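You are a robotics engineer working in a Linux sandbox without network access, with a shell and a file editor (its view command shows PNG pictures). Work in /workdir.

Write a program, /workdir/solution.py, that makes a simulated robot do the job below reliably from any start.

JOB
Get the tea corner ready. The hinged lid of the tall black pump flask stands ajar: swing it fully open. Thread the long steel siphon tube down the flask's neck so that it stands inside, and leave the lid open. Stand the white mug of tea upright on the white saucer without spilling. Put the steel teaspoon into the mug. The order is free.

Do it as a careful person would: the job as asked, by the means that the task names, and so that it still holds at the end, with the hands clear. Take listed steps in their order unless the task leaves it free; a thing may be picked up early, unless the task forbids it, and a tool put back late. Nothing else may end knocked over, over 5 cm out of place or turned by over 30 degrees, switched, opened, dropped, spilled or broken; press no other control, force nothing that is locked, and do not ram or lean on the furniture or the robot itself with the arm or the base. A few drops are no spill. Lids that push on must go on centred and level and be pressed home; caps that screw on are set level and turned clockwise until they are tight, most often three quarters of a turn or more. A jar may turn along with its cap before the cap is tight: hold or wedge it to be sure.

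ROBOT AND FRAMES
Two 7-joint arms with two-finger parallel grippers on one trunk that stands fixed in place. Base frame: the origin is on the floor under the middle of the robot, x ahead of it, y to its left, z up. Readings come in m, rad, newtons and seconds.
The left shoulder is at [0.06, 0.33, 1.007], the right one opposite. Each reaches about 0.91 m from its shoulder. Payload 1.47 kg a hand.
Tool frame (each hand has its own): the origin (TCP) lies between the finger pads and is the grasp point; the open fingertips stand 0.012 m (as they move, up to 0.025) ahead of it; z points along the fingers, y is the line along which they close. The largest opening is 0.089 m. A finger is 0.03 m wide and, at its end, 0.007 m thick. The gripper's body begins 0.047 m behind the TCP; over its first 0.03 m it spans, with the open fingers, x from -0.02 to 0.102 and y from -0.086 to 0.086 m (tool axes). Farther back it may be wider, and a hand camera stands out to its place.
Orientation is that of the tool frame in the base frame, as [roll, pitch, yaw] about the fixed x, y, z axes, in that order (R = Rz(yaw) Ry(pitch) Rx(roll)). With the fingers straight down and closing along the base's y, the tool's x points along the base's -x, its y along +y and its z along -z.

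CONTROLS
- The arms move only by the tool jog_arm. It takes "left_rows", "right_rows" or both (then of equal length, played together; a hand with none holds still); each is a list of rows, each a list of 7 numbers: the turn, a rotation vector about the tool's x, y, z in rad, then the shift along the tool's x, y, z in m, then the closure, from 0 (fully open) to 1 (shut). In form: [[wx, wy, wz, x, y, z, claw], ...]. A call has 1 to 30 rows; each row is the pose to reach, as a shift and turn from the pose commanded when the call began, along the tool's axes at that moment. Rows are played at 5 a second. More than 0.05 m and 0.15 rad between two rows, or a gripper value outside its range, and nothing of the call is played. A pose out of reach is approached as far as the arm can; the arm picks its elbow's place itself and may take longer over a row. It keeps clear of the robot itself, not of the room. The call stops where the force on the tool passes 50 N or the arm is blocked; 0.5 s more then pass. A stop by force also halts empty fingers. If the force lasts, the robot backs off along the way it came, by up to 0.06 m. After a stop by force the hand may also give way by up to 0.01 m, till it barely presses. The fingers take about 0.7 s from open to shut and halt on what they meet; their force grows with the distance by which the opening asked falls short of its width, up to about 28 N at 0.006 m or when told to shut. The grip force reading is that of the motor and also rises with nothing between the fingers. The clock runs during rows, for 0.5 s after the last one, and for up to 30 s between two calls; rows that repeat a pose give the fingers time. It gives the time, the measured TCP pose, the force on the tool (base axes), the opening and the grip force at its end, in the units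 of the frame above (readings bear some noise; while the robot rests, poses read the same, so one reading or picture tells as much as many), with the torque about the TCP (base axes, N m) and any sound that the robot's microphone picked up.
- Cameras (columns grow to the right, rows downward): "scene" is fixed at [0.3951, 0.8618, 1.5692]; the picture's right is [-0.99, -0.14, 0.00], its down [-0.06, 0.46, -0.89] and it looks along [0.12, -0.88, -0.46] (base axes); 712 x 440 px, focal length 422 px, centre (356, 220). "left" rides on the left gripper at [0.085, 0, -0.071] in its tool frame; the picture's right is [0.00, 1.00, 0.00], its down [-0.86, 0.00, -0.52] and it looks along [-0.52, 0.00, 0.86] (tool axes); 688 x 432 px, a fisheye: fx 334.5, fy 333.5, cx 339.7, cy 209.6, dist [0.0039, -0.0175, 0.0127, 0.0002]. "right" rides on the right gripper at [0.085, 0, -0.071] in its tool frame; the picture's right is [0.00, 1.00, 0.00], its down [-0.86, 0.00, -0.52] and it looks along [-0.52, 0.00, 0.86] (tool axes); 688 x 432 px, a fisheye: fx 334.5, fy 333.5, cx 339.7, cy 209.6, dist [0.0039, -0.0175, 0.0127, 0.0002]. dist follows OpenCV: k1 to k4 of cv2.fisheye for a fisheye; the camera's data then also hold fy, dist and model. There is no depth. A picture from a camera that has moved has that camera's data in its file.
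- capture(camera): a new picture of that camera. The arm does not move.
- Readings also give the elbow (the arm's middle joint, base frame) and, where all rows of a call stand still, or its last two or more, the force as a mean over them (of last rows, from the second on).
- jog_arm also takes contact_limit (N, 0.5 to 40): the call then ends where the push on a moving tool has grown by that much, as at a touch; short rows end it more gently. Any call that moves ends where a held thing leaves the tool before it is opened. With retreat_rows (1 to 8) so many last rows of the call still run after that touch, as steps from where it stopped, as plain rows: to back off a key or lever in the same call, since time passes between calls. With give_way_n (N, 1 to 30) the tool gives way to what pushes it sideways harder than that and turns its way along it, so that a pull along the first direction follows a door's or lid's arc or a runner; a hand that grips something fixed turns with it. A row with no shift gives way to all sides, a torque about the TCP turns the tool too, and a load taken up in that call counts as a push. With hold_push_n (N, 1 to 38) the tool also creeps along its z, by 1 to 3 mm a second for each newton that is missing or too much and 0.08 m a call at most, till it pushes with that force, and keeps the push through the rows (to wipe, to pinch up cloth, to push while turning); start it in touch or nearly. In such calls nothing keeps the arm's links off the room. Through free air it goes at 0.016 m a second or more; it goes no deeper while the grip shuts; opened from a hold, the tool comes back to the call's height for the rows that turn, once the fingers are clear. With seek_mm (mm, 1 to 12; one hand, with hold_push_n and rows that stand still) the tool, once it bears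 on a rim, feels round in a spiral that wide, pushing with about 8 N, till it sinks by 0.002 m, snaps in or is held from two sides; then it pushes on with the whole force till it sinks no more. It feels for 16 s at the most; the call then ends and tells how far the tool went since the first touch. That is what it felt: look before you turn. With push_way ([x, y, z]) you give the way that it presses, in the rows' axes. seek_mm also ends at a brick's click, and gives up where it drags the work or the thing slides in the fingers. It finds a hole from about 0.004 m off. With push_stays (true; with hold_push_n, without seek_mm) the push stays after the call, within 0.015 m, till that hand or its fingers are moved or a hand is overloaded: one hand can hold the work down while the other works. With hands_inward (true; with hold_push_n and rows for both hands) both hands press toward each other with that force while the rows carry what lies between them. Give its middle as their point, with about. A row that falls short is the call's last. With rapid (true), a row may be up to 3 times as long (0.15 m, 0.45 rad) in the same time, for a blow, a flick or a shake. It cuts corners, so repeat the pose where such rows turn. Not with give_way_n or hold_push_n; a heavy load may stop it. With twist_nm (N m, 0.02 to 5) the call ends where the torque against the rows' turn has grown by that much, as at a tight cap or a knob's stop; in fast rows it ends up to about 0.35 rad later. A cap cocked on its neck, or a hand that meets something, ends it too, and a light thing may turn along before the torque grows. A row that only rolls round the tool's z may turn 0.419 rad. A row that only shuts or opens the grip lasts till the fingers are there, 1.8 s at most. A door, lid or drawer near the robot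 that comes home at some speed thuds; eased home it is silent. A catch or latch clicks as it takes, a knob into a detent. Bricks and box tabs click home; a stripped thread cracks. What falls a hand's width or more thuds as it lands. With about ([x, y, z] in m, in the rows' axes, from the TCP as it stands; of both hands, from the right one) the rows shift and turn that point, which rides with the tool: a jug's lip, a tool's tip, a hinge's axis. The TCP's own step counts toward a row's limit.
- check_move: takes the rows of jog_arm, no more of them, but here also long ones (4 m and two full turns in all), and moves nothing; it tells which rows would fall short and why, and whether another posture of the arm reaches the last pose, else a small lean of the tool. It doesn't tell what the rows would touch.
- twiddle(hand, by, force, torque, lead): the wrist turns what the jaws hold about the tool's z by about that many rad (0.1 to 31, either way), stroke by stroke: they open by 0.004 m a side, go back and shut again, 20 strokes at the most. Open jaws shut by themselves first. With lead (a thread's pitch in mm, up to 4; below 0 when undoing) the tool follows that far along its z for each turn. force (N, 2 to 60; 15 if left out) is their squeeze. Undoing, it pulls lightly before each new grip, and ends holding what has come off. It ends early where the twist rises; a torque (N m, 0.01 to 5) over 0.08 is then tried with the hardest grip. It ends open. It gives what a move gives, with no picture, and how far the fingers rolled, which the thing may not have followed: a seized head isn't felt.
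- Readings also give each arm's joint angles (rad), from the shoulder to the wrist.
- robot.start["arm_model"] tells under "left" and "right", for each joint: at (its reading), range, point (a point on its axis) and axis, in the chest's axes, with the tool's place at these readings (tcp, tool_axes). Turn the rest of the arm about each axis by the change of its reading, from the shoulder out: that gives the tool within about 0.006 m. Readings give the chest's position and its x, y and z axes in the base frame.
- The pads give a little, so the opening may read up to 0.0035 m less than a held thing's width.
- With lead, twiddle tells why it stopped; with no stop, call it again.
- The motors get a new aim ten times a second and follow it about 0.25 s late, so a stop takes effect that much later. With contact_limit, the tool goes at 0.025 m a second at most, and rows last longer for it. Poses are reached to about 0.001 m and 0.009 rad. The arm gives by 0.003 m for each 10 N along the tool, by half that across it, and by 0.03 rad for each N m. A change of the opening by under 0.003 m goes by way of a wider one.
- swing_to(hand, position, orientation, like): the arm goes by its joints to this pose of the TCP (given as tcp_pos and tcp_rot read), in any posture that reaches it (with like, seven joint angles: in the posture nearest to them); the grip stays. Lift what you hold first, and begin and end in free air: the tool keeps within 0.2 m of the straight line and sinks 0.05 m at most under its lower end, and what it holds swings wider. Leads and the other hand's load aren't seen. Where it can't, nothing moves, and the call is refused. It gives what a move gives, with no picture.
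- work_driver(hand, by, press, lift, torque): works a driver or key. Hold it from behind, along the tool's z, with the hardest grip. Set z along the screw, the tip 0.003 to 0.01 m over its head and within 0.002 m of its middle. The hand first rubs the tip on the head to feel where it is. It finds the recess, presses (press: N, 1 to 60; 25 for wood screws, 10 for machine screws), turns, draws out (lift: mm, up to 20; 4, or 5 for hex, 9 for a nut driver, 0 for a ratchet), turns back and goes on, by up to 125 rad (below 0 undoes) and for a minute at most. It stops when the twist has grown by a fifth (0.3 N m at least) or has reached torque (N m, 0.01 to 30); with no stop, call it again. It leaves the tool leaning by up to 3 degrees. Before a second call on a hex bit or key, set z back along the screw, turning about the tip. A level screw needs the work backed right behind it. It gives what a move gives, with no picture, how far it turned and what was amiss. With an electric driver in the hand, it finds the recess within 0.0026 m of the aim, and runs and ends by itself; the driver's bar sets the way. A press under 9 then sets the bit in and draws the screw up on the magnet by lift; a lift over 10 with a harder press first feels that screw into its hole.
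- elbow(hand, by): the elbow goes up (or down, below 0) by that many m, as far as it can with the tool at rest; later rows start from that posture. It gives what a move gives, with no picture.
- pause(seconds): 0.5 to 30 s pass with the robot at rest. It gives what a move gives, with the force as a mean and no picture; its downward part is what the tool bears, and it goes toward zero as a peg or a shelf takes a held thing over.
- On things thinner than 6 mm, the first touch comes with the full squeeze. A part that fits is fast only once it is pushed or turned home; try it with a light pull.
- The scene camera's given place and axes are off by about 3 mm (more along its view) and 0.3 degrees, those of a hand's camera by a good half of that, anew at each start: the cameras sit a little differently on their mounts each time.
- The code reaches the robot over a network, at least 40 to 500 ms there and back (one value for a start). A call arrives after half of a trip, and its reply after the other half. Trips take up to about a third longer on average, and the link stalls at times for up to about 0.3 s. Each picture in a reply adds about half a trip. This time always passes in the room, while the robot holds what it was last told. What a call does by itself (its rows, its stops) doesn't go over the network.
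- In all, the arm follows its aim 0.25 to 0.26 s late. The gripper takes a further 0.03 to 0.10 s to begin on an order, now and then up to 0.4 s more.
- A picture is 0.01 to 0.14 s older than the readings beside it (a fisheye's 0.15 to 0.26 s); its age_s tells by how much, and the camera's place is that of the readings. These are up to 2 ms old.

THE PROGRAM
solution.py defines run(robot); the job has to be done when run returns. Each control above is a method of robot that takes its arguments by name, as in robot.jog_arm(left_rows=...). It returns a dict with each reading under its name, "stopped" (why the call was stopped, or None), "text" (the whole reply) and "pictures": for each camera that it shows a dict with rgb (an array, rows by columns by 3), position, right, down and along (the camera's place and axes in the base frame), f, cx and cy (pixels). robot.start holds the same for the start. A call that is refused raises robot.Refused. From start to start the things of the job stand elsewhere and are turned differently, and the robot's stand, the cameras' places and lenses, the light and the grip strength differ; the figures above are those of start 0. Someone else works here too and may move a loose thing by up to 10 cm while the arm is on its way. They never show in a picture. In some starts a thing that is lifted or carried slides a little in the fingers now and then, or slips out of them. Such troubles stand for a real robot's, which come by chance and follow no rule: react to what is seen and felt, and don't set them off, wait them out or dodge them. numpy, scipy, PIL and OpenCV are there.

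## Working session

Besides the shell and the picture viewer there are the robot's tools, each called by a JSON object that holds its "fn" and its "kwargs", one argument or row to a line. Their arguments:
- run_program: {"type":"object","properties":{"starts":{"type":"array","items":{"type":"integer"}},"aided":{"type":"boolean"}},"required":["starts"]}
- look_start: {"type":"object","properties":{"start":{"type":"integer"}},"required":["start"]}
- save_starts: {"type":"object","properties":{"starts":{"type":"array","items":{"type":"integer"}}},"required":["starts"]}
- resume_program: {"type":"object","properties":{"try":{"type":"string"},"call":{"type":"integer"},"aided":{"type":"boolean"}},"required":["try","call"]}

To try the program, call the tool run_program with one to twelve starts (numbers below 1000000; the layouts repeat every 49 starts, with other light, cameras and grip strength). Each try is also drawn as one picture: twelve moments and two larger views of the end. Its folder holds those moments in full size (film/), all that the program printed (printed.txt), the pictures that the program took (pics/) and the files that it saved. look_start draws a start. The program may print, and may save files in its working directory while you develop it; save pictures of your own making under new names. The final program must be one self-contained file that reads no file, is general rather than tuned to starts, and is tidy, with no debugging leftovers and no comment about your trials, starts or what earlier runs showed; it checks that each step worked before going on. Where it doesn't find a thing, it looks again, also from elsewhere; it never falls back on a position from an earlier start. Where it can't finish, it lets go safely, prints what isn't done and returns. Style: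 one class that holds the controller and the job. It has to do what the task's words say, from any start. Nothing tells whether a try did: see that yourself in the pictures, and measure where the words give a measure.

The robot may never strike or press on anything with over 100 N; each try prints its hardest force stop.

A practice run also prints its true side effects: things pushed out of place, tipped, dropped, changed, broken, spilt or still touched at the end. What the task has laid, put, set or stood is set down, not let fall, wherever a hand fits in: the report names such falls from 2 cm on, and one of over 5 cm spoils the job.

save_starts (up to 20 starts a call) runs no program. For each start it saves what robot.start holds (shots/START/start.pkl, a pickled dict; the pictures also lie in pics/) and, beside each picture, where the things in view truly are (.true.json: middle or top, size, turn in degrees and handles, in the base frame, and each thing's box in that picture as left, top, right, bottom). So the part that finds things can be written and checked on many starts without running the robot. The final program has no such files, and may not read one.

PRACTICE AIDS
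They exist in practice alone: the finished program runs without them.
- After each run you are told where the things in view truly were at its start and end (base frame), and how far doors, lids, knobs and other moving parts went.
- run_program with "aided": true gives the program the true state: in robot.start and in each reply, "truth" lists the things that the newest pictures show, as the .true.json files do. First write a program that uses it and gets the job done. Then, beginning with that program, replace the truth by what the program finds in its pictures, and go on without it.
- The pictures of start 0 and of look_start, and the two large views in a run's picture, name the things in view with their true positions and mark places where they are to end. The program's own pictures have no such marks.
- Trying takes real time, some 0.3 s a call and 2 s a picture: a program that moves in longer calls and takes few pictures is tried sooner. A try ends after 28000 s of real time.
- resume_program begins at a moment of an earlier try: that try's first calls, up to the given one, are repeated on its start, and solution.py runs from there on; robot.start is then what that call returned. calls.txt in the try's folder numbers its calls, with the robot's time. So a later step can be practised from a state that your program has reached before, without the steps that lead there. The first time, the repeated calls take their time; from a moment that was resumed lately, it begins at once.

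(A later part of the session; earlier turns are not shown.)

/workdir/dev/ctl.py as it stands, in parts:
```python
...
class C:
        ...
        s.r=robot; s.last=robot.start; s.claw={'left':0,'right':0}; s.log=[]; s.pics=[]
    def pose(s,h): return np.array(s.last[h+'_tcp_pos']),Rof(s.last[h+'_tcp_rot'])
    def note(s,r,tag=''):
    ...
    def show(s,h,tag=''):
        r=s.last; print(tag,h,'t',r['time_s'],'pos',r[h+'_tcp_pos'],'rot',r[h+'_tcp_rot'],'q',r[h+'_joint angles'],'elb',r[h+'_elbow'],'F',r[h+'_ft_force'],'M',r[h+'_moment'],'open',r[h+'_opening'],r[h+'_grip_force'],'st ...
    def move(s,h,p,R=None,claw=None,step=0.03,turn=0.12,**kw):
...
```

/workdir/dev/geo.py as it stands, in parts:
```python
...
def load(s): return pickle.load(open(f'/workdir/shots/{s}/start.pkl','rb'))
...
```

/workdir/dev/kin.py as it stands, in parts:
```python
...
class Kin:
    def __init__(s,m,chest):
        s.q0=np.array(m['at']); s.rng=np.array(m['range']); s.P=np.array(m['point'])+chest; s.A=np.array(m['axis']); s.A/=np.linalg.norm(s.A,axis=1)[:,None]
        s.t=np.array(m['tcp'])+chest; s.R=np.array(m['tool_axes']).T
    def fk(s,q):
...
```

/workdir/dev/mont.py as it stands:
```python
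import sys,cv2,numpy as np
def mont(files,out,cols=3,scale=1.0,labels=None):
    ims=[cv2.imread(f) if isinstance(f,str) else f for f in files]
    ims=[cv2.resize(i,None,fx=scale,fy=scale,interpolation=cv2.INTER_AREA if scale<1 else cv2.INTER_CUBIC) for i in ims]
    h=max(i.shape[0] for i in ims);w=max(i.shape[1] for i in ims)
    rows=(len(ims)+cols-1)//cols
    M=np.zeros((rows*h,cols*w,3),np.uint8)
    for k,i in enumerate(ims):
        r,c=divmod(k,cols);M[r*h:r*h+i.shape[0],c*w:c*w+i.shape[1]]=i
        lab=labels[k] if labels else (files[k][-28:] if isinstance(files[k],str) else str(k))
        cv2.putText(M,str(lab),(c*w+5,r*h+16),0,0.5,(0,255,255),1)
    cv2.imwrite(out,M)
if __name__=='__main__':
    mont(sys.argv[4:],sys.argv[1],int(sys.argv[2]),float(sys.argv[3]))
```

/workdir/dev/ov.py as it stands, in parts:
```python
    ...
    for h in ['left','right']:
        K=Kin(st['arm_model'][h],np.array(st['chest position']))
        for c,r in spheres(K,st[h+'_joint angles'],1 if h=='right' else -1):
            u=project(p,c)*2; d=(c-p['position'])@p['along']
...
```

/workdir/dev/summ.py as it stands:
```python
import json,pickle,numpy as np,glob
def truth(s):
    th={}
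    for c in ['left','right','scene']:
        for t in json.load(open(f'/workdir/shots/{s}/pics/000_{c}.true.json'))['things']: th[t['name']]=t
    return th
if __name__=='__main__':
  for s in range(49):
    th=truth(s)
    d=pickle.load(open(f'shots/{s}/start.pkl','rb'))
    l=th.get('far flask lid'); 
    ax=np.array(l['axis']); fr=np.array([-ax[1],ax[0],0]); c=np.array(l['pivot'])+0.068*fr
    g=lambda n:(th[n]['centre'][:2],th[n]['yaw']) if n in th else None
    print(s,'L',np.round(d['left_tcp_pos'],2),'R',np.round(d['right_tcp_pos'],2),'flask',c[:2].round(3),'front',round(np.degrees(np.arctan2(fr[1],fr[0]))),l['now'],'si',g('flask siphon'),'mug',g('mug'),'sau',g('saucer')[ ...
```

View /workdir/view/m.png

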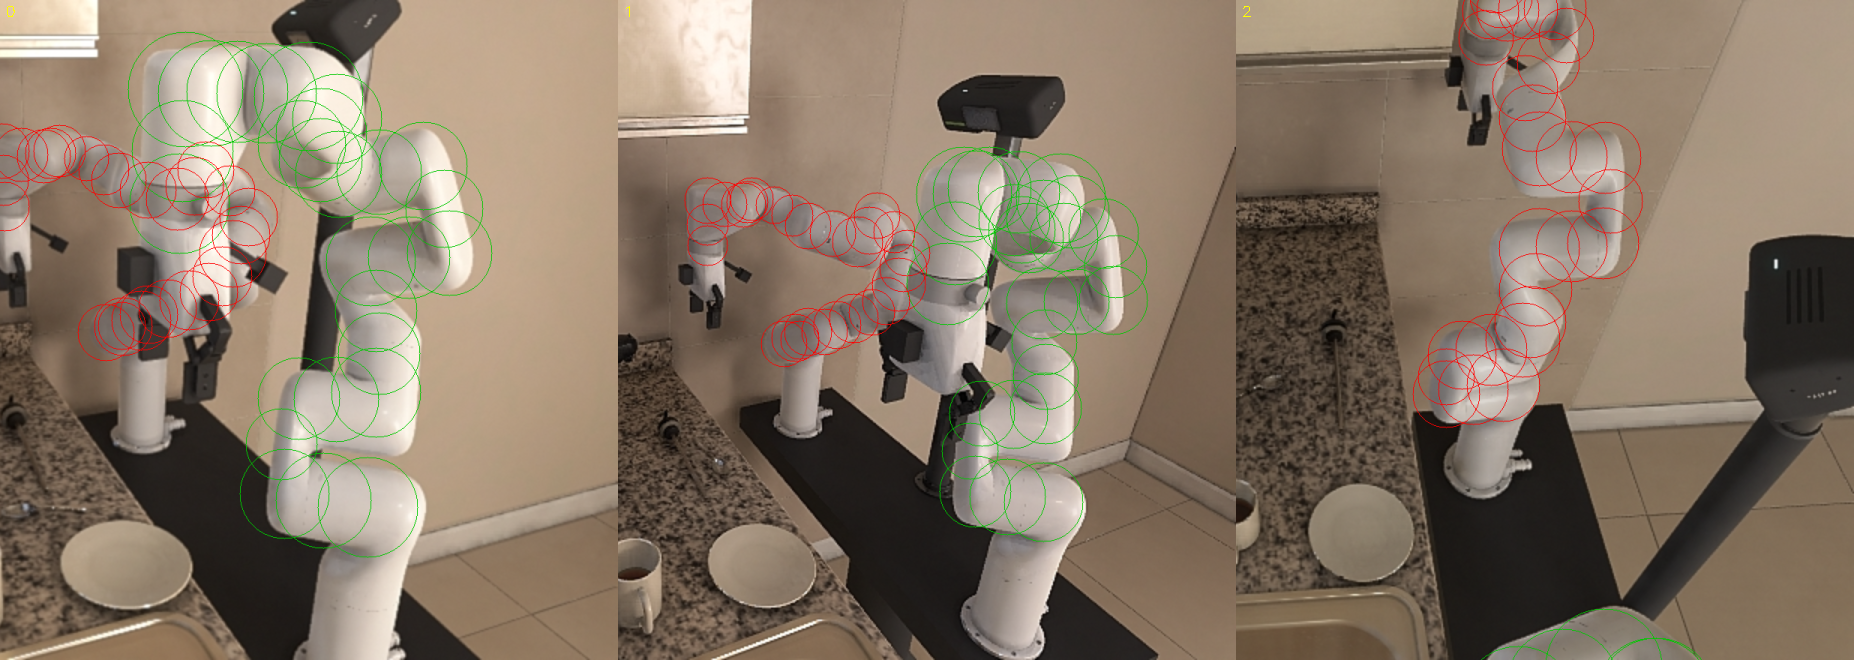

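```bash
cd /workdir
mkdir -p dev/parts; cat > dev/parts/0_head.py <<'E'
"""Gets the tea corner ready: lid open, siphon in the flask, mug on the saucer, spoon in the mug."""
import cv2
import numpy as np
from scipy.optimize import minimize
from scipy.spatial.transform import Rotation

HANDS = ("left", "right")
X, Y, Z = np.eye(3)
COUNTER = 0.900

# The kitchen's fittings, measured from the corner where the counter's front edge meets the side wall.
# A box is (x0, x1, y0, y1, z0, z1), a post is (x, y, radius, z0, z1).
ROOM_BOXES = {
    "counter": [(0.0, 0.7, 0.0, 2.5, 0.0, COUNTER)],
    "walls": [(-1.5, 0.8, -0.3, -0.015, 0.0, 2.6), (0.0, 0.7, -0.1, 0.005, 0.0, 0.985), (0.56, 0.9, -0.3, 2.5, 0.0, 2.6)],
    "cabinet": [(-0.03, 0.7, -0.1, 0.335, 1.497, 2.6)],
    "tap": [(0.40, 0.6, 0.82, 1.17, COUNTER, 1.26)],
}
ROOM_POSTS = {
    "bottles": [(0.376, 0.534, 0.044, COUNTER, 1.13), (0.376, 0.534, 0.025, 1.13, 1.197),
                (0.453, 0.608, 0.044, COUNTER, 1.197), (0.523, 0.503, 0.044, COUNTER, 1.197),
                (0.478, 0.700, 0.056, COUNTER, 1.125)],
}

# Balls that enclose the right arm, stretched upright: (link, x, y, z from the shoulder, radius).
ARM_BALLS = np.array([
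    (1, 0, .095, 0, .055), (1, 0, .09, .12, .052), (1, 0, .045, .125, .054), (1, 0, 0, .14, .056),
    (1, 0, 0, .19, .052), (2, .02, 0, .24, .052), (2, .052, 0, .293, .056), (2, .052, -.045, .293, .05),
    (3, .052, -.09, .293, .05), (3, .012, -.095, .335, .044), (3, -.025, -.085, .38, .048),
    (3, -.025, -.04, .385, .048), (3, -.025, 0, .40, .05), (3, -.025, 0, .45, .046),
    (4, -.025, 0, .50, .046), (4, -.025, -.04, .54, .044), (4, -.025, -.075, .585, .04),
    (4, -.025, -.07, .635, .046), (5, -.025, -.03, .635, .044), (5, -.025, 0, .635, .046),
    (5, -.065, 0, .635, .046)])
# Balls that enclose the gripper's body, its camera and the wrist's end, in the tool frame.
HAND_BALLS = np.array([
    (0, 0, -.07, .024), (0, .028, -.07, .024), (0, -.028, -.07, .024), (0, .022, -.10, .035),
    (0, -.022, -.10, .035), (0, .014, -.135, .04), (0, -.014, -.135, .04), (0, 0, -.165, .044),
    (0, 0, -.205, .044), (0, 0, -.25, .048), (.089, 0, -.088, .026), (.055, 0, -.11, .016),
    (-.044, 0, -.112, .032)])
CAMERA_AT = np.array([0.085, 0.0, -0.071])
CAMERA_ALONG = np.array([-0.518, 0.0, 0.855])
WIDEST = 0.089


class Trouble(Exception):
    """A step did not go as it should."""


class TeaCorner:
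    """The controller and the job."""

E
cat > dev/parts/1_core.py <<'E'
    def __init__(self, robot):
        self.robot = robot
        self.now = robot.start
        self.rng = np.random.default_rng(0)
        self.chest = np.array(self.now["chest position"], float)
        self.chain = {hand: self.read_chain(hand) for hand in HANDS}
        self.aim = {hand: self.tool(hand) for hand in HANDS}
        self.claw = {hand: 0.0 for hand in HANDS}
        self.load = {hand: np.zeros((0, 4)) for hand in HANDS}
        self.solids = {}
        self.trunk = [self.post(-0.10, 0.0, 0.035, 0.7, 1.55), self.box(-0.14, 0.01, -0.09, 0.09, 1.49, 1.60),
                      self.box(-0.17, 0.17, -0.48, 0.48, 0.0, 0.745)]

    # ---------------------------------------------------------------- geometry

    @staticmethod
    def unit(v):
        v = np.asarray(v, float)
        return v / np.linalg.norm(v, axis=-1, keepdims=True)

    @staticmethod
    def bearing(angle):
        return np.stack([np.cos(angle), np.sin(angle), np.zeros_like(angle, float)], -1)

    @staticmethod
    def pose(place=(0, 0, 0), turn=(0, 0, 0)):
        """A 4 x 4 pose from a place and a rotation matrix or vector."""
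        turn = np.asarray(turn, float)
        T = np.eye(4)
        T[:3, :3] = turn if turn.ndim == 2 else Rotation.from_rotvec(turn).as_matrix()
        T[:3, 3] = place
        return T

    @classmethod
    def facing(cls, heading, pitch, roll=0.0):
        """Tool axes with the fingers at this heading and pitch below level; at no roll the camera is beneath."""
        z = cls.bearing(heading) * np.cos(pitch) - Z * np.sin(pitch)
        x = -cls.bearing(heading) * np.sin(pitch) - Z * np.cos(pitch)
        return np.stack([x, np.cross(z, x), z], 1) @ Rotation.from_rotvec(roll * Z).as_matrix()

    @staticmethod
    def shifted(T, by):
        T = np.array(T, float)
        T[..., :3, 3] += by
        return T

    @staticmethod
    def carry(T, points):
        """Points of a pose's own frame, in the base frame."""
        return np.asarray(points, float) @ np.swapaxes(T[..., :3, :3], -1, -2) + (
            T[..., None, :3, 3] if T.ndim > 2 else T[:3, 3])

    @staticmethod
    def apart(A, B):
        """Distance and angle between two poses."""
        cosine = (np.trace(A[:3, :3].T @ B[:3, :3]) - 1) / 2
        return np.linalg.norm(A[:3, 3] - B[:3, 3]), np.arccos(np.clip(cosine, -1, 1))

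    @classmethod
    def between(cls, A, B, count):
        """Evenly spaced poses after A, ending at B."""
        turn = Rotation.from_matrix(A[:3, :3].T @ B[:3, :3]).as_rotvec()
        part = np.arange(1, count + 1)[:, None] / count
        poses = np.tile(np.eye(4), (count, 1, 1))
        poses[:, :3, :3] = A[:3, :3] @ Rotation.from_rotvec(part * turn).as_matrix()
        poses[:, :3, 3] = A[:3, 3] + part * (B[:3, 3] - A[:3, 3])
        return poses

    @classmethod
    def trace(cls, poses, step, turn):
        """The way through these poses in short steps, without its first pose."""
        parts = []
        for A, B in zip(poses[:-1], poses[1:]):
            distance, angle = cls.apart(A, B)
            parts.append(cls.between(A, B, int(np.ceil(max(distance / step, angle / turn, 1.0) - 1e-6))))
        return np.concatenate(parts)

    # ---------------------------------------------------------------- solids to keep clear of

    @classmethod
    def box(cls, x0, x1, y0, y1, z0, z1, frame=np.eye(4)):
        low, high = np.array([x0, y0, z0]), np.array([x1, y1, z1])
        return frame @ cls.pose((low + high) / 2), (high - low) / 2

    @classmethod
    def post(cls, x, y, radius, z0, z1, frame=np.eye(4)):
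        return frame @ cls.pose((x, y, (z0 + z1) / 2)), np.array([radius, (z1 - z0) / 2])

    @staticmethod
    def gap(solids, centres, radii):
        """Each ball's distance to the nearest solid."""
        least = np.full(centres.shape[:-1], 9.0)
        for frame, half in solids:
            local = (centres - frame[:3, 3]) @ frame[:3, :3]
            if len(half) == 2:
                parts = [np.hypot(local[..., 0], local[..., 1]) - half[0], np.abs(local[..., 2]) - half[1]]
            else:
                parts = [np.abs(local[..., k]) - half[k] for k in range(3)]
            outside = np.sqrt(sum(np.maximum(part, 0) ** 2 for part in parts))
            least = np.minimum(least, outside + np.minimum(np.maximum.reduce(parts), 0))
        return least - radii

    def scenery(self, skip=()):
        return [solid for name, solids in self.solids.items() if name not in skip for solid in solids]

    def furnish(self, corner):
        self.corner = np.array([corner[0], corner[1], 0.0])
        frame = self.pose(self.corner)
        for name, boxes in ROOM_BOXES.items():
            self.solids[name] = [self.box(*sizes, frame) for sizes in boxes]
        for name, posts in ROOM_POSTS.items():
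            self.solids[name] = [self.post(*sizes, frame) for sizes in posts]

    # ---------------------------------------------------------------- the arms' model

    def read_chain(self, hand):
        """The arm's joint axes, tool pose and balls with all joints at zero."""
        model = self.now["arm_model"][hand]
        chain = {"points": np.array(model["point"]) + self.chest, "axes": self.unit(model["axis"]),
                 "range": np.array(model["range"])}
        links = self.links(chain, -np.array([model["at"]]))[0]
        chain["tool"] = links[6] @ self.pose(np.array(model["tcp"]) + self.chest,
                                             Rotation.from_matrix(np.array(model["tool_axes"]).T).as_matrix())
        chain["points"] = np.array([self.carry(link, point) for link, point in zip(links, chain["points"])])
        chain["axes"] = np.array([link[:3, :3] @ axis for link, axis in zip(links, chain["axes"])])
        chain["balls"] = chain["points"][0] + ARM_BALLS[:, 1:4] * (1, 1 if hand == "right" else -1, 1)
        return chain

    @staticmethod
    def links(chain, q):
        """How far each link has moved from the chain's own posture, for rows of joint angles."""
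        moved, links = np.eye(4), []
        for k, (axis, point) in enumerate(zip(chain["axes"], chain["points"])):
            cross = np.cross(np.eye(3), axis)
            angle = q[:, k, None, None]
            step = np.zeros((len(q), 4, 4))
            step[:, :3, :3] = np.eye(3) + np.sin(angle) * cross + (1 - np.cos(angle)) * (cross @ cross)
            step[:, :3, 3] = point - step[:, :3, :3] @ point
            step[:, 3, 3] = 1
            moved = moved @ step
            links.append(moved)
        return np.stack(links, 1)

    def tool_at(self, hand, q):
        return self.links(self.chain[hand], np.atleast_2d(q))[:, 6] @ self.chain[hand]["tool"]

    def solve(self, hand, q, goals, rounds):
        """Joint angles for the goals by least joint motion, as the arm itself finds them, and which are met."""
        chain = self.chain[hand]
        for k in range(rounds + 1):
            links = self.links(chain, q)
            tool = links[:, 6] @ chain["tool"]
            turn = Rotation.from_matrix(goals[:, :3, :3] @ np.swapaxes(tool[:, :3, :3], 1, 2)).as_rotvec()
            error = np.concatenate([goals[:, :3, 3] - tool[:, :3, 3], turn], 1)
            met = np.linalg.norm(error, axis=1) < 5e-4
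            if k == rounds or met.all():
                return q, met
            axes = np.einsum("nkij,kj->nki", links[..., :3, :3], chain["axes"])
            points = np.einsum("nkij,kj->nki", links[..., :3, :3], chain["points"]) + links[..., :3, 3]
            Jt = np.concatenate([np.cross(axes, tool[:, None, :3, 3] - points), axes], 2)
            step = (Jt @ np.linalg.solve(np.swapaxes(Jt, 1, 2) @ Jt + 2e-4 * np.eye(6), error[..., None]))[..., 0]
            step *= np.minimum(1, 0.5 / (np.abs(step).max(1, keepdims=True) + 1e-9))
            q = np.clip(q + step, chain["range"][:, 0], chain["range"][:, 1])

    def follow(self, hand, q, ways):
        """The postures that arms starting at q pass through along their ways, and which ways can be followed."""
        postures, good = [], np.ones(len(q), bool)
        for k in range(ways.shape[1]):
            after, met = self.solve(hand, q, ways[:, k], 5)
            good &= met & (np.abs(after - q).max(1) < 0.6)
            q = after
            postures.append(q)
        return np.stack(postures, 1), good

    def slack(self, hand, q):
        """How far the joints are from their ends, and the elbow from being stretched."""
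        limits = self.chain[hand]["range"]
        return np.minimum(np.minimum(q - limits[:, 0], limits[:, 1] - q).min(-1), q[..., 3] - 0.35)

    @staticmethod
    def fingertip(opening):
        """How far the fingertips stand ahead of the TCP at this opening."""
        return 0.025 - 0.013 * (opening / WIDEST) ** 2

    def finger_balls(self, opening):
        tip, half = self.fingertip(opening), opening / 2
        balls = [(x, side * (half + 0.004 + 0.002 * (k > 0)), tip - 0.005 - 0.012 * k, 0.0065 + 0.001 * (k > 0))
                 for side in (-1, 1) for x in (-0.0095, 0.0095) for k in range(4)]
        balls += [(0, side * (half + out), tip - back, 0.017) for side in (-1, 1)
                  for out, back in ((0.014, 0.055), (0.025, 0.072))]
        return np.array(balls)

    def hand_balls(self, hand, opening=None):
        opening = self.opening(hand) if opening is None else opening
        return np.concatenate([HAND_BALLS, self.finger_balls(opening), self.load[hand]])

    def hand_gap(self, poses, balls, solids):
        return self.gap(solids, self.carry(poses, balls[:, :3]), balls[:, 3]).min(-1)

    def arm_balls(self, hand, q):
        chain = self.chain[hand]
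        links = self.links(chain, q)
        moved = links[:, ARM_BALLS[:, 0].astype(int)]
        centres = np.einsum("nkij,kj->nki", moved[..., :3, :3], chain["balls"]) + moved[..., :3, 3]
        return centres, links[:, 6] @ chain["tool"]

    def arm_gap(self, hand, q, balls, solids):
        """The arm's least distance to the solids, and that of arm and hand to the robot itself."""
        arm, tool = self.arm_balls(hand, q)
        grip = self.carry(tool, balls[:, :3])
        centres, radii = np.concatenate([arm, grip], 1), np.r_[ARM_BALLS[:, 4], balls[:, 3]]
        other = self.other(hand)
        far, far_tool = self.arm_balls(other, self.joints(other)[None])
        far_grip = self.hand_balls(other)
        far = np.concatenate([far[0], self.carry(far_tool[0], far_grip[:, :3])])
        squares = (centres ** 2).sum(-1)[..., None] + (far ** 2).sum(-1) - 2 * centres @ far.T
        to_other = (np.sqrt(np.maximum(squares, 0)) - np.r_[ARM_BALLS[:, 4], far_grip[:, 3]]).min(-1) - radii
        column = [self.post(*self.chain[side]["points"][0, :2], 0.065, 0.7, 1.06) for side in HANDS]
        near = ARM_BALLS[:, 0] < 4
        to_own = np.linalg.norm(grip[:, :, None] - arm[:, None, near], axis=-1) - ARM_BALLS[near, 4]
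        lens = np.linalg.norm(grip[:, 10, None] - arm[:, ~near], axis=-1) - ARM_BALLS[~near, 4] - HAND_BALLS[10, 3]
        body = np.minimum.reduce([
            to_other.min(1), self.gap(self.trunk, centres, radii).min(1) - 0.01,
            self.gap(column, centres[:, 5:], radii[5:]).min(1), (to_own.min(-1) - balls[:, 3]).min(1),
            lens.min(1) + 0.01])
        return np.minimum(self.gap(solids, arm, ARM_BALLS[:, 4]).min(1), body - 0.015), tool

    def clearance(self, hand, q, balls=None, skip=()):
        balls = self.hand_balls(hand) if balls is None else balls
        solids = self.scenery(skip)
        arm, tool = self.arm_gap(hand, q, balls, solids)
        return np.minimum(arm, self.hand_gap(tool, balls, solids))

    # ---------------------------------------------------------------- planning

    def postures(self, hand, ways, balls, seeds=16, start=None):
        """For tool ways of equal length: rows of (way's index, postures along it, worth), the best first."""
        limits = self.chain[hand]["range"]
        if start is None:
            q = self.rng.uniform(limits[:, 0] * 0.8, limits[:, 1] * 0.8, (len(ways), seeds, 7))
            q[:, :seeds // 4] = self.joints(hand) + self.rng.normal(0, 0.4, (len(ways), seeds // 4, 7))
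            q[:, 0] = self.joints(hand)
            index = np.repeat(np.arange(len(ways)), seeds)
            q, met = self.solve(hand, q.reshape(-1, 7), ways[index, 0], 25)
            met &= self.slack(hand, q) > 0.05
            q, index = q[met], index[met]
        else:
            q, index = np.tile(start, (len(ways), 1)), np.arange(len(ways))
        if not len(q):
            return []
        along, good = self.follow(hand, q, ways[index])
        slack = self.slack(hand, along).min(1)
        good &= slack > 0.04
        along, index, slack = along[good], index[good], slack[good]
        if not len(along):
            return []
        room = np.min([self.arm_gap(hand, along[:, k], balls, self.scenery())[0] for k in range(along.shape[1])], 0)
        worth = (np.minimum(room, 0.04) / 0.04 + np.minimum(slack, 0.35) / 0.35
                 - 0.06 * np.linalg.norm(along[:, 0] - self.joints(hand), axis=1))
        return [(index[k], along[k], worth[k]) for k in np.argsort(-worth) if room[k] > 0.006]

    def route(self, hand, goal, skip=()):
        """Postures that lead through free air to the goal by straight joint moves, or None."""
        start, balls = self.joints(hand), self.hand_balls(hand)
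        ends = self.clearance(hand, np.array([start, goal]), balls, skip)

        def free(a, b):
            q = np.linspace(a, b, int(np.abs(b - a).max() / 0.04) + 2)
            need = np.minimum.reduce([np.full(len(q), 0.025)] + [
                gap - 0.002 + 0.05 * np.linalg.norm(q - end, axis=1) for end, gap in zip((start, goal), ends)])
            return (self.clearance(hand, q, balls, skip) >= need).all()

        if free(start, goal):
            return [goal]
        limits = self.chain[hand]["range"] * 0.95
        trees = [([start], [None]), ([goal], [None])]

        def grow(tree, toward):
            nodes, parents = tree
            near = int(np.argmin(np.linalg.norm(np.array(nodes) - toward, axis=1)))
            distance = np.linalg.norm(toward - nodes[near])
            node = nodes[near] + (toward - nodes[near]) * min(1.0, 0.7 / max(distance, 1e-9))
            if not free(nodes[near], node):
                return None
            nodes.append(node)
            parents.append(near)
            return node

        def branch(tree):
            k, nodes = len(tree[0]) - 1, []
            while k is not None:
                nodes.append(tree[0][k])
                k = tree[1][k]
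            return nodes

        for k in range(900):
            sample = start + (goal - start) * self.rng.random() + self.rng.normal(0, 0.5 + 0.5 * (k % 3), 7)
            node = reached = grow(trees[k % 2], np.clip(sample, limits[:, 0], limits[:, 1]))
            while reached is not None:
                reached = grow(trees[1 - k % 2], node)
                if reached is not None and np.allclose(reached, node):
                    return self.shortened(branch(trees[0])[::-1] + branch(trees[1])[1:], free)[1:]
        return None

    def shortened(self, nodes, free):
        for _ in range(40):
            if len(nodes) > 2:
                i, j = np.sort(self.rng.choice(len(nodes) - 1, 2, replace=False))
                a, b = (nodes[k] + self.rng.random() * (nodes[k + 1] - nodes[k]) for k in (i, j))
                if free(a, b):
                    nodes = nodes[:i + 1] + [a, b] + nodes[j + 1:]
        kept, i = [nodes[0]], 0
        while i < len(nodes) - 1:
            i = next(j for j in range(len(nodes) - 1, i, -1) if j == i + 1 or free(nodes[i], nodes[j]))
            kept.append(nodes[i])
        return kept

    # ---------------------------------------------------------------- readings and moves

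    @staticmethod
    def other(hand):
        return "left" if hand == "right" else "right"

    def tool(self, hand):
        return self.pose(self.now[hand + "_tcp_pos"], Rotation.from_euler("xyz", self.now[hand + "_tcp_rot"]).as_matrix())

    def joints(self, hand):
        return np.array(self.now[hand + "_joint angles"], float)

    def opening(self, hand):
        return float(self.now[hand + "_opening"])

    def settle(self, hand, reply, aim):
        """Takes a move's readings; tells whether the hand got where it was sent."""
        self.now = reply
        distance, angle = self.apart(aim, self.tool(hand))
        close = not reply["stopped"] and distance < 0.004 and angle < 0.03
        self.aim[hand] = aim if close else self.tool(hand)
        return not reply["stopped"] and distance < 0.012 and angle < 0.08

    def jog(self, hand, poses, step=0.03, turn=0.12, **options):
        """Moves the tool straight from pose to pose; tells whether it arrived without a stop."""
        way = self.trace([self.aim[hand], *poses], step, turn)
        for part in np.array_split(way, int(np.ceil(len(way) / 30))):
            own = np.linalg.inv(self.aim[hand]) @ part
            rows = np.c_[Rotation.from_matrix(own[:, :3, :3]).as_rotvec(), own[:, :3, 3],
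                         np.full(len(own), self.claw[hand])]
            if not self.settle(hand, self.robot.jog_arm(**{hand + "_rows": rows.tolist()}, **options), part[-1]):
                return False
        return True

    def set_fingers(self, hand, opening):
        self.claw[hand] = float(np.clip(1 - opening / WIDEST, 0, 1))
        self.jog(hand, [self.aim[hand]] * 2)

    def swing(self, hand, goal):
        """Moves the joints straight to the goal, in pieces short enough for the arm to accept."""
        start = self.joints(hand)
        tools = self.tool_at(hand, np.linspace(start, goal, 11))[:, :3, 3]
        stray = np.linalg.norm(tools - np.linspace(tools[0], tools[-1], 11), axis=1).max()
        if stray < 0.04 and np.abs(goal - start).max() < 1.6:
            T = self.tool_at(hand, goal)[0]
            try:
                reply = self.robot.swing_to(hand=hand, position=T[:3, 3].tolist(), like=goal.tolist(),
                                            orientation=Rotation.from_matrix(T[:3, :3]).as_euler("xyz").tolist())
            except self.robot.Refused as refusal:
                raise Trouble(f"the {hand} arm refuses a move: {refusal}")
            if not self.settle(hand, reply, T):
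                raise Trouble(f"the {hand} arm was stopped on its way: {reply['stopped']}")
        else:
            self.swing(hand, (start + goal) / 2)
            self.swing(hand, goal)

    def travel(self, hand, choices, skip=()):
        """Takes the arm to the start of the best choice that it can get to, and returns that choice."""
        for choice in choices[:4]:
            route = self.route(hand, choice[1][0], skip)
            if route is not None:
                for posture in route:
                    self.swing(hand, posture)
                return choice
        raise Trouble(f"no free way for the {hand} arm")

E
cat > dev/build.py <<'E'
import glob,sys
def source(): return ''.join(open(f).read() for f in sorted(glob.glob('/workdir/dev/parts/*.py')))
if __name__=='__main__':
    s=source(); open('/workdir/dev/sol.py','w').write(s)
    if len(sys.argv)>1: open('/workdir/solution.py','w').write(s)
E
cat > dev/aid.py <<'E'
import sys,pickle,time,numpy as np
sys.path.insert(0,'/workdir/dev')
from sol import *
np.set_printoptions(precision=3,suppress=True,linewidth=170)
from summ import truth
class Spy:
    def __init__(s,r,verbose=True): s._r=r; s.start=r.start; s.Refused=r.Refused; s.log=[]; s.pics=[]; s.verbose=verbose; s.last=r.start; s.n=0
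    def __getattr__(s,name):
        f=getattr(s._r,name)
        def g(**kw):
            t=time.time(); r=f(**kw); s.n+=1
            if name=='capture':
                p=r['pictures'][kw['camera']]; p=dict(p); p['truth']=r.get('truth'); p['name']=kw['camera']; p['read']={k:v for k,v in s.last.items() if k not in('pictures','text')}; s.pics.append(p)
            elif name!='check_move':
                s.last=r; s.log.append((name,kw,{k:v for k,v in r.items() if k!='pictures'}))
                h=kw.get('hand') or ('left' if 'left_rows' in kw else 'right')
                extra=[l for l in r['text'].split('\n') if not l.startswith(('left_','right_','time_s','chest')) and 'joints allow' not in l]
                if s.verbose: print(s.n,name,h,'t',r['time_s'],r[h+'_tcp_pos'],'F',r[h+'_ft_force'],'w',r[h+'_opening'],r[h+'_grip_force'],('dq',(np.array(r[h+'_joint angles'])-kw['like']).round(2).tolist()) if 'like' in kw else '',r['stopped'] or '',extra or '','%.1fs'%(time.time()-t))
            return r
        return g
    def save(s,name='exp.pkl'): pickle.dump({'log':s.log,'pics':s.pics,'start':s.start},open(name,'wb'))
def which(robot):
    import json
    p=robot.start['pictures']['scene']['position']; best=None
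    import os
    return int(os.getcwd().split('start')[-1].split('_')[0])%49
def lidframe(th):
    l=th['far flask lid']; ax=np.array(l['axis'],float); ax/=np.linalg.norm(ax); fr=np.array([-ax[1],ax[0],0]); c=np.array(l['pivot'])+0.068*fr
    return c[0],c[1],np.arctan2(fr[1],fr[0])
def corner_of(s):
    c=truth(s)['flask siphon']['centre']; return np.array([0.40+c[0]-0.518,-0.47+c[1]+0.097])
E
python3 dev/build.py; cat > solution.py <<'E'
import sys
sys.path.insert(0,'/workdir/dev')
from aid import *
def run(robot):
    s=which(robot); th=truth(s); r=Spy(robot); c=TeaCorner(r); c.furnish(corner_of(s))
    x,y,yaw=lidframe(th); F=c.pose((x,y,0),yaw*Z)
    c.solids['flask']=[c.post(0,0,.072,.9,1.178,F),c.box(0,.135,-.025,.025,1.12,1.19,F),c.box(-.12,0,-.015,.015,.98,1.13,F)]
    def lid(a): return F@c.pose((-.068,0,1.179),-a*Y)
    L=lid(np.radians(34.3))
    c.solids['lid']=[c.post(.068,0,.066,0,.045,L),c.box(.13,.198,-.025,.025,0,.02,L)]
    h='right'
    c.set_fingers(h,0.0)
    def push(a,under):
        L=lid(np.radians(a)); R=c.facing(0,np.radians(10),np.pi)
        return c.pose(c.carry(L,[.165,0,-under])-R[:,2]*0.0,R)
    first=push(34,0.035)
    way=np.array([c.shifted(first,-0.1*first[:3,2]),first]+[push(a,0.02) for a in range(40,96,8)])
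    ch=c.postures(h,way[None],c.hand_balls(h),seeds=200)
    print(len(ch),ch[0][1],ch[0][2])
    try:
        c.travel(h,ch); r.capture(camera=h)
        c.jog(h,[first]); r.capture(camera=h); r.capture(camera='scene')
        for a in range(40,104,4):
            ok=c.jog(h,[push(a,0.018)],contact_limit=8)
            print(a,ok)
            if not ok: break
        print([t for t in r.capture(camera='scene')['truth'] if 'lid' in t['name']])
        c.jog(h,[push(a-8,0.02)])
        c.set_fingers(h,0.089)
        c.jog(h,[c.shifted(c.aim[h],-0.12*X)]); r.capture(camera=h)
        for hd,pt,d in [(0,15,0.2),(0,30,0.17),(-45,30,0.17),(-45,45,0.2)]:
            R=c.facing(np.radians(hd),np.radians(pt),np.pi); al=R@CAMERA_ALONG
            T=c.pose(np.array([x,y,1.16])-d*1.1*al-R@CAMERA_AT,R)
            print(hd,pt,T[:3,3],c.hand_gap(T[None],c.hand_balls(h),c.scenery()))
            c.solids['lid']=[c.post(.068,0,.066,0,.045,lid(1.65)),c.box(.13,.198,-.025,.025,0,.02,lid(1.65))]
            ch=c.postures(h,T[None,None],c.hand_balls(h),seeds=200)
            if ch and c.hand_gap(T[None],c.hand_balls(h),c.scenery())[0]>0.01: c.travel(h,ch); r.capture(camera=h)
    finally: r.save()
E
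```

```text
(no output)
```

{"fn": "run_program", "kwargs": {
  "starts": [0],
  "aided": true
}}

```text
start 0: the program ran to its end; ended at 47 s after 42 calls; force stops 0; side effects: none; picture: runs/005_start0/film.png
truly, at the start (base frame, m): far flask lid middle [0.651, -0.247, 1.243], turned to 34.3 degrees (shut 0.0, open 95.0); flask siphon middle [0.518, -0.097, 0.915], turned 148.0 degrees; mug middle [0.716, 0.236, 0.945], turned 72.0 degrees; saucer middle [0.512, 0.213, 0.911], turned -72.0 degrees; teaspoon middle [0.59, 0.07, 0.907], turned 0.0 degrees; pump flask middle [0.654, -0.226, 1.046], turned 171.0 degrees
truly, at the end (base frame, m): far flask lid middle [0.64, -0.338, 1.263], turned to 95.0 degrees (shut 0.0, open 95.0); flask siphon middle [0.518, -0.097, 0.915], turned 148.0 degrees; mug middle [0.716, 0.236, 0.945], turned 72.0 degrees; saucer middle [0.512, 0.213, 0.911], turned -72.0 degrees; teaspoon middle [0.59, 0.07, 0.907], turned 0.0 degrees; far flask pump middle [0.639, -0.358, 1.243], slid to -0.0 (shut 0.0, open 0.022); pump flask middle [0.645, -0.23, 1.046], turned 177.0 degrees; bottle cap middle [0.776, 0.064, 1.187], turned -140.0 degrees; water bottle middle [0.776, 0.064, 1.045], turned -140.0 degrees; bottle cap middle [0.923, 0.033, 1.187], turned -65.0 degrees; bottle cap middle [0.853, 0.138, 1.187], turned -132.0 degrees
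truly, parts that move: far flask lid turns from 0 (shut) to 95 (open) degrees: 34.3 at the start, 33.2 to 95 on the way, 95 at the end; far flask pump slides from 0 (shut) to 22 (open) mm: -0 at the start, -0 to -0 on the way, -0 at the end; soap bottle flip cap turns from 0 (shut) to 160 (open) degrees: 152 at the start, 152 to 152 on the way, 152 at the end
47, -0.2713, 1.3411] F [-1.2, -0.1, 0.7] w 0.0 22.7    1.6s
84 True
22 jog_arm right t 25.6 [0.6452, -0.2826, 1.3437] F [-2.1, 1.2, 0.0] w 0.0 22.2    1.7s
88 True
23 jog_arm right t 26.7 [0.6435, -0.2943, 1.3445] F [-1.1, 0.5, -0.9] w 0.0 22.7    1.6s
92 True
24 jog_arm right t 27.8 [0.6419, -0.3055, 1.3452] F [-0.7, 0.3, -0.1] w 0.0 22.8    2.2s
96 True
25 jog_arm right t 28.9 [0.6404, -0.3153, 1.3452] F [0.3, 1.6, 2.1] w 0.0 23.0    1.8s
100 True
[{'name': 'far flask lid', 'centre': [0.641, -0.341, 1.262], 'handles': [[0.642, -0.34, 1.345]], 'moves': 'turns', 'axis': [1.0, -0.06, 0.0], 'pivot': [0.642, -0.313, 1.179], 'now': 95.0, 'shut_open': [0.0, 95.0]}]
27 jog_arm right t 30.0 [0.6442, -0.2918, 1.3443] F [0.8, 0.3, -0.5] w 0.0 22.9    1.5s
28 jog_arm right t 31.7 [0.6445, -0.2917, 1.3441] F [-0.1, 0.6, -0.4] w 0.0884 0.1    2.2s
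29 jog_arm right t 33.2 [0.5231, -0.2927, 1.345] F [0.5, -0.3, 0.4] w 0.0887 0.0    2.1s
0 15 [ 0.547 -0.239  1.218] [0.023]
31 swing_to right t 35.2 [0.541, -0.2394, 1.2711] F [-0.1, 0.8, 0.0] w 0.0887 0.1 ('dq', [0.0, -0.0, -0.01, 0.0, -0.06, -0.0, 0.05])   2.0s
32 swing_to right t 36.1 [0.5457, -0.2264, 1.2381] F [0.3, 1.1, 0.0] w 0.0887 0.0 ('dq', [-0.01, -0.0, -0.01, 0.0, -0.07, -0.0, 0.06])   1.7s
33 swing_to right t 37.0 [0.5467, -0.2385, 1.2185] F [-0.8, -0.5, -1.0] w 0.0887 0.1 ('dq', [-0.0, -0.0, -0.0, -0.0, -0.04, 0.0, 0.04])   1.2s
0 30 [ 0.581 -0.239  1.215] [0.004]
-45 30 [ 0.602 -0.189  1.215] [0.007]
-45 45 [ 0.608 -0.195  1.263] [0.039]
35 swing_to right t 39.8 [0.5482, -0.2338, 1.2172] F [-0.9, 0.0, -0.1] w 0.0887 0.0 ('dq', [0.0, -0.0, -0.01, 0.0, -0.01, -0.0, 0.01])   2.3s
36 swing_to right t 41.0 [0.5516, -0.1891, 1.2461] F [-0.7, 0.2, 0.6] w 0.0887 0.1 ('dq', [0.01, 0.0, -0.01, 0.0, -0.03, -0.0, 0.03])   1.3s
37 swing_to right t 42.4 [0.5215, -0.1181, 1.2893] F [0.6, 1.3, -0.1] w 0.0887 0.1 ('dq', [0.03, 0.02, -0.01, 0.0, -0.04, -0.01, 0.03])   2.1s
38 swing_to right t 43.6 [0.52, -0.0918, 1.2749] F [0.4, 0.4, -0.3] w 0.0887 0.2 ('dq', [0.04, 0.03, 0.0, 0.01, -0.04, -0.03, 0.03])   1.7s
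39 swing_to right t 44.5 [0.5237, -0.0861, 1.2678] F [-0.2, -0.6, 0.0] w 0.0887 0.1 ('dq', [0.1, 0.1, 0.01, 0.01, -0.14, -0.07, 0.08])   1.2s
40 swing_to right t 45.7 [0.566, -0.1017, 1.2222] F [0.3, -0.2, 1.1] w 0.0887 0.2 ('dq', [0.22, 0.33, 0.17, 0.04, -0.44, -0.23, 0.23])   1.1s
41 swing_to right t 47.0 [0.6086, -0.1945, 1.2638] F [1.0, 0.1, 0.5] w 0.0887 0.0 ('dq', [0.2, 0.35, 0.37, 0.04, -0.55, -0.2, 0.25])   1.2s
```

```bash
cd /workdir; head -48 runs/005_start0/printed.txt | cut -c1-190; ls runs/005_start0/pics/*.png;  python3 dev/mont.py view/m.png 3 0.9 $(ls runs/005_start0/pics/*.png | tail -n +4)
```

```text
1 jog_arm right t 1.7 [0.3269, -0.33, 1.2294] F [-0.2, -0.3, 0.0] w 0.0 22.5    2.9s
34 [[-0.633 -0.647  0.803  2.331 -0.253 -0.098  0.703]
 [-1.225 -0.498  1.292  2.073 -0.281 -0.191  0.752]
 [-1.128 -0.426  1.188  2.042 -0.313 -0.139  0.703]
 [-1.039 -0.378  1.095  2.021 -0.331 -0.103  0.663]
 [-0.927 -0.335  0.978  2.006 -0.34  -0.072  0.615]
 [-0.789 -0.3    0.835  1.996 -0.333 -0.048  0.554]
 [-0.632 -0.276  0.672  1.994 -0.302 -0.031  0.474]
 [-0.469 -0.263  0.501  1.998 -0.248 -0.021  0.374]
 [-0.31  -0.26   0.333  2.008 -0.177 -0.016  0.262]] 1.8150029494595377
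2 swing_to right t 4.1 [0.3498, -0.2946, 1.2294] F [-0.4, -0.7, -0.3] w 0.0 23.0 ('dq', [0.0, 0.0, 0.0, 0.0, -0.0, 0.0, 0.0])   3.6s
3 swing_to right t 5.7 [0.4766, -0.2816, 1.2332] F [0.7, 0.0, 0.0] w 0.0 22.9 ('dq', [0.0, 0.0, -0.0, -0.0, -0.01, 0.0, 0.01])   2.4s
4 swing_to right t 7.3 [0.5402, -0.18, 1.235] F [-0.1, -0.9, -0.1] w 0.0 23.4 ('dq', [-0.0, -0.0, 0.0, 0.0, 0.01, 0.0, -0.01])   2.2s
5 swing_to right t 8.6 [0.5665, -0.1514, 1.2603] F [0.6, -0.2, -0.3] w 0.0 22.4 ('dq', [0.0, -0.0, -0.01, -0.0, -0.03, -0.0, 0.03])   1.4s
7 jog_arm right t 10.2 [0.6644, -0.1511, 1.2425] F [-1.3, 0.5, 0.7] w 0.0 22.6    1.9s
10 jog_arm right t 12.6 [0.6622, -0.1694, 1.2712] F [-2.2, 1.9, 0.5] w 0.0 23.2    3.1s
40 True
11 jog_arm right t 13.7 [0.6608, -0.1765, 1.2798] F [-1.8, 0.5, -0.7] w 0.0 22.5    1.6s
44 True
12 jog_arm right t 14.8 [0.6601, -0.1836, 1.29] F [-2.1, -0.1, -0.7] w 0.0 23.2    1.9s
48 True
13 jog_arm right t 15.9 [0.6587, -0.1908, 1.2979] F [-2.1, -0.1, -1.8] w 0.0 22.8    1.7s
52 True
14 jog_arm right t 17.0 [0.6572, -0.1995, 1.3065] F [-1.1, 0.9, -0.7] w 0.0 22.5    2.5s
56 True
15 jog_arm right t 18.0 [0.6564, -0.2081, 1.3128] F [-1.4, 0.9, -0.3] w 0.0 22.7    1.7s
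60 True
16 jog_arm right t 19.1 [0.6554, -0.2188, 1.3203] F [-0.9, 1.5, -0.2] w 0.0 22.6    2.2s
64 True
17 jog_arm right t 20.2 [0.6534, -0.2285, 1.326] F [-1.1, 0.5, 0.0] w 0.0 22.4    1.5s
68 True
18 jog_arm right t 21.3 [0.652, -0.2387, 1.3311] F [-1.4, 0.5, -0.8] w 0.0 23.2    1.7s
72 True
19 jog_arm right t 22.4 [0.6504, -0.249, 1.3351] F [-0.7, 0.6, -0.3] w 0.0 22.8    2.4s
76 True
20 jog_arm right t 23.4 [0.6484, -0.2596, 1.3395] F [0.2, 0.3, 0.3] w 0.0 22.7    1.9s
80 True
21 jog_arm right t 24.5 [0.647, -0.2713, 1.3411] F [-1.2, -0.1, 0.7] w 0.0 22.7    1.6s
84 True
22 jog_arm right t 25.6 [0.6452, -0.2826, 1.3437] F [-2.1, 1.2, 0.0] w 0.0 22.2    1.7s
88 True
23 jog_arm right t 26.7 [0.6435, -0.2943, 1.3445] F [-1.1, 0.5, -0.9] w 0.0 22.7    1.6s
92 True
24 jog_arm right t 27.8 [0.6419, -0.3055, 1.3452] F [-0.7, 0.3, -0.1] w 0.0 22.8    2.2s
96 True
25 jog_arm right t 28.9 [0.6404, -0.3153, 1.3452] F [0.3, 1.6, 2.1] w 0.0 23.0    1.8s
100 True
[{'name': 'far flask lid', 'centre': [0.641, -0.341, 1.262], 'handles': [[0.642, -0.34, 1.345]], 'moves': 'turns', 'axis': [1.0, -0.06, 0.0], 'pivot': [0.642, -0.313, 1.179], 'now': 95.0, 's
runs/005_start0/pics/000_left.png
runs/005_start0/pics/000_right.png
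runs/005_start0/pics/000_scene.png
runs/005_start0/pics/007_right.png
runs/005_start0/pics/009_right.png
runs/005_start0/pics/010_scene.png
runs/005_start0/pics/030_scene.png
runs/005_start0/pics/034_right.png
runs/005_start0/pics/039_right.png
runs/005_start0/pics/049_right.png
```

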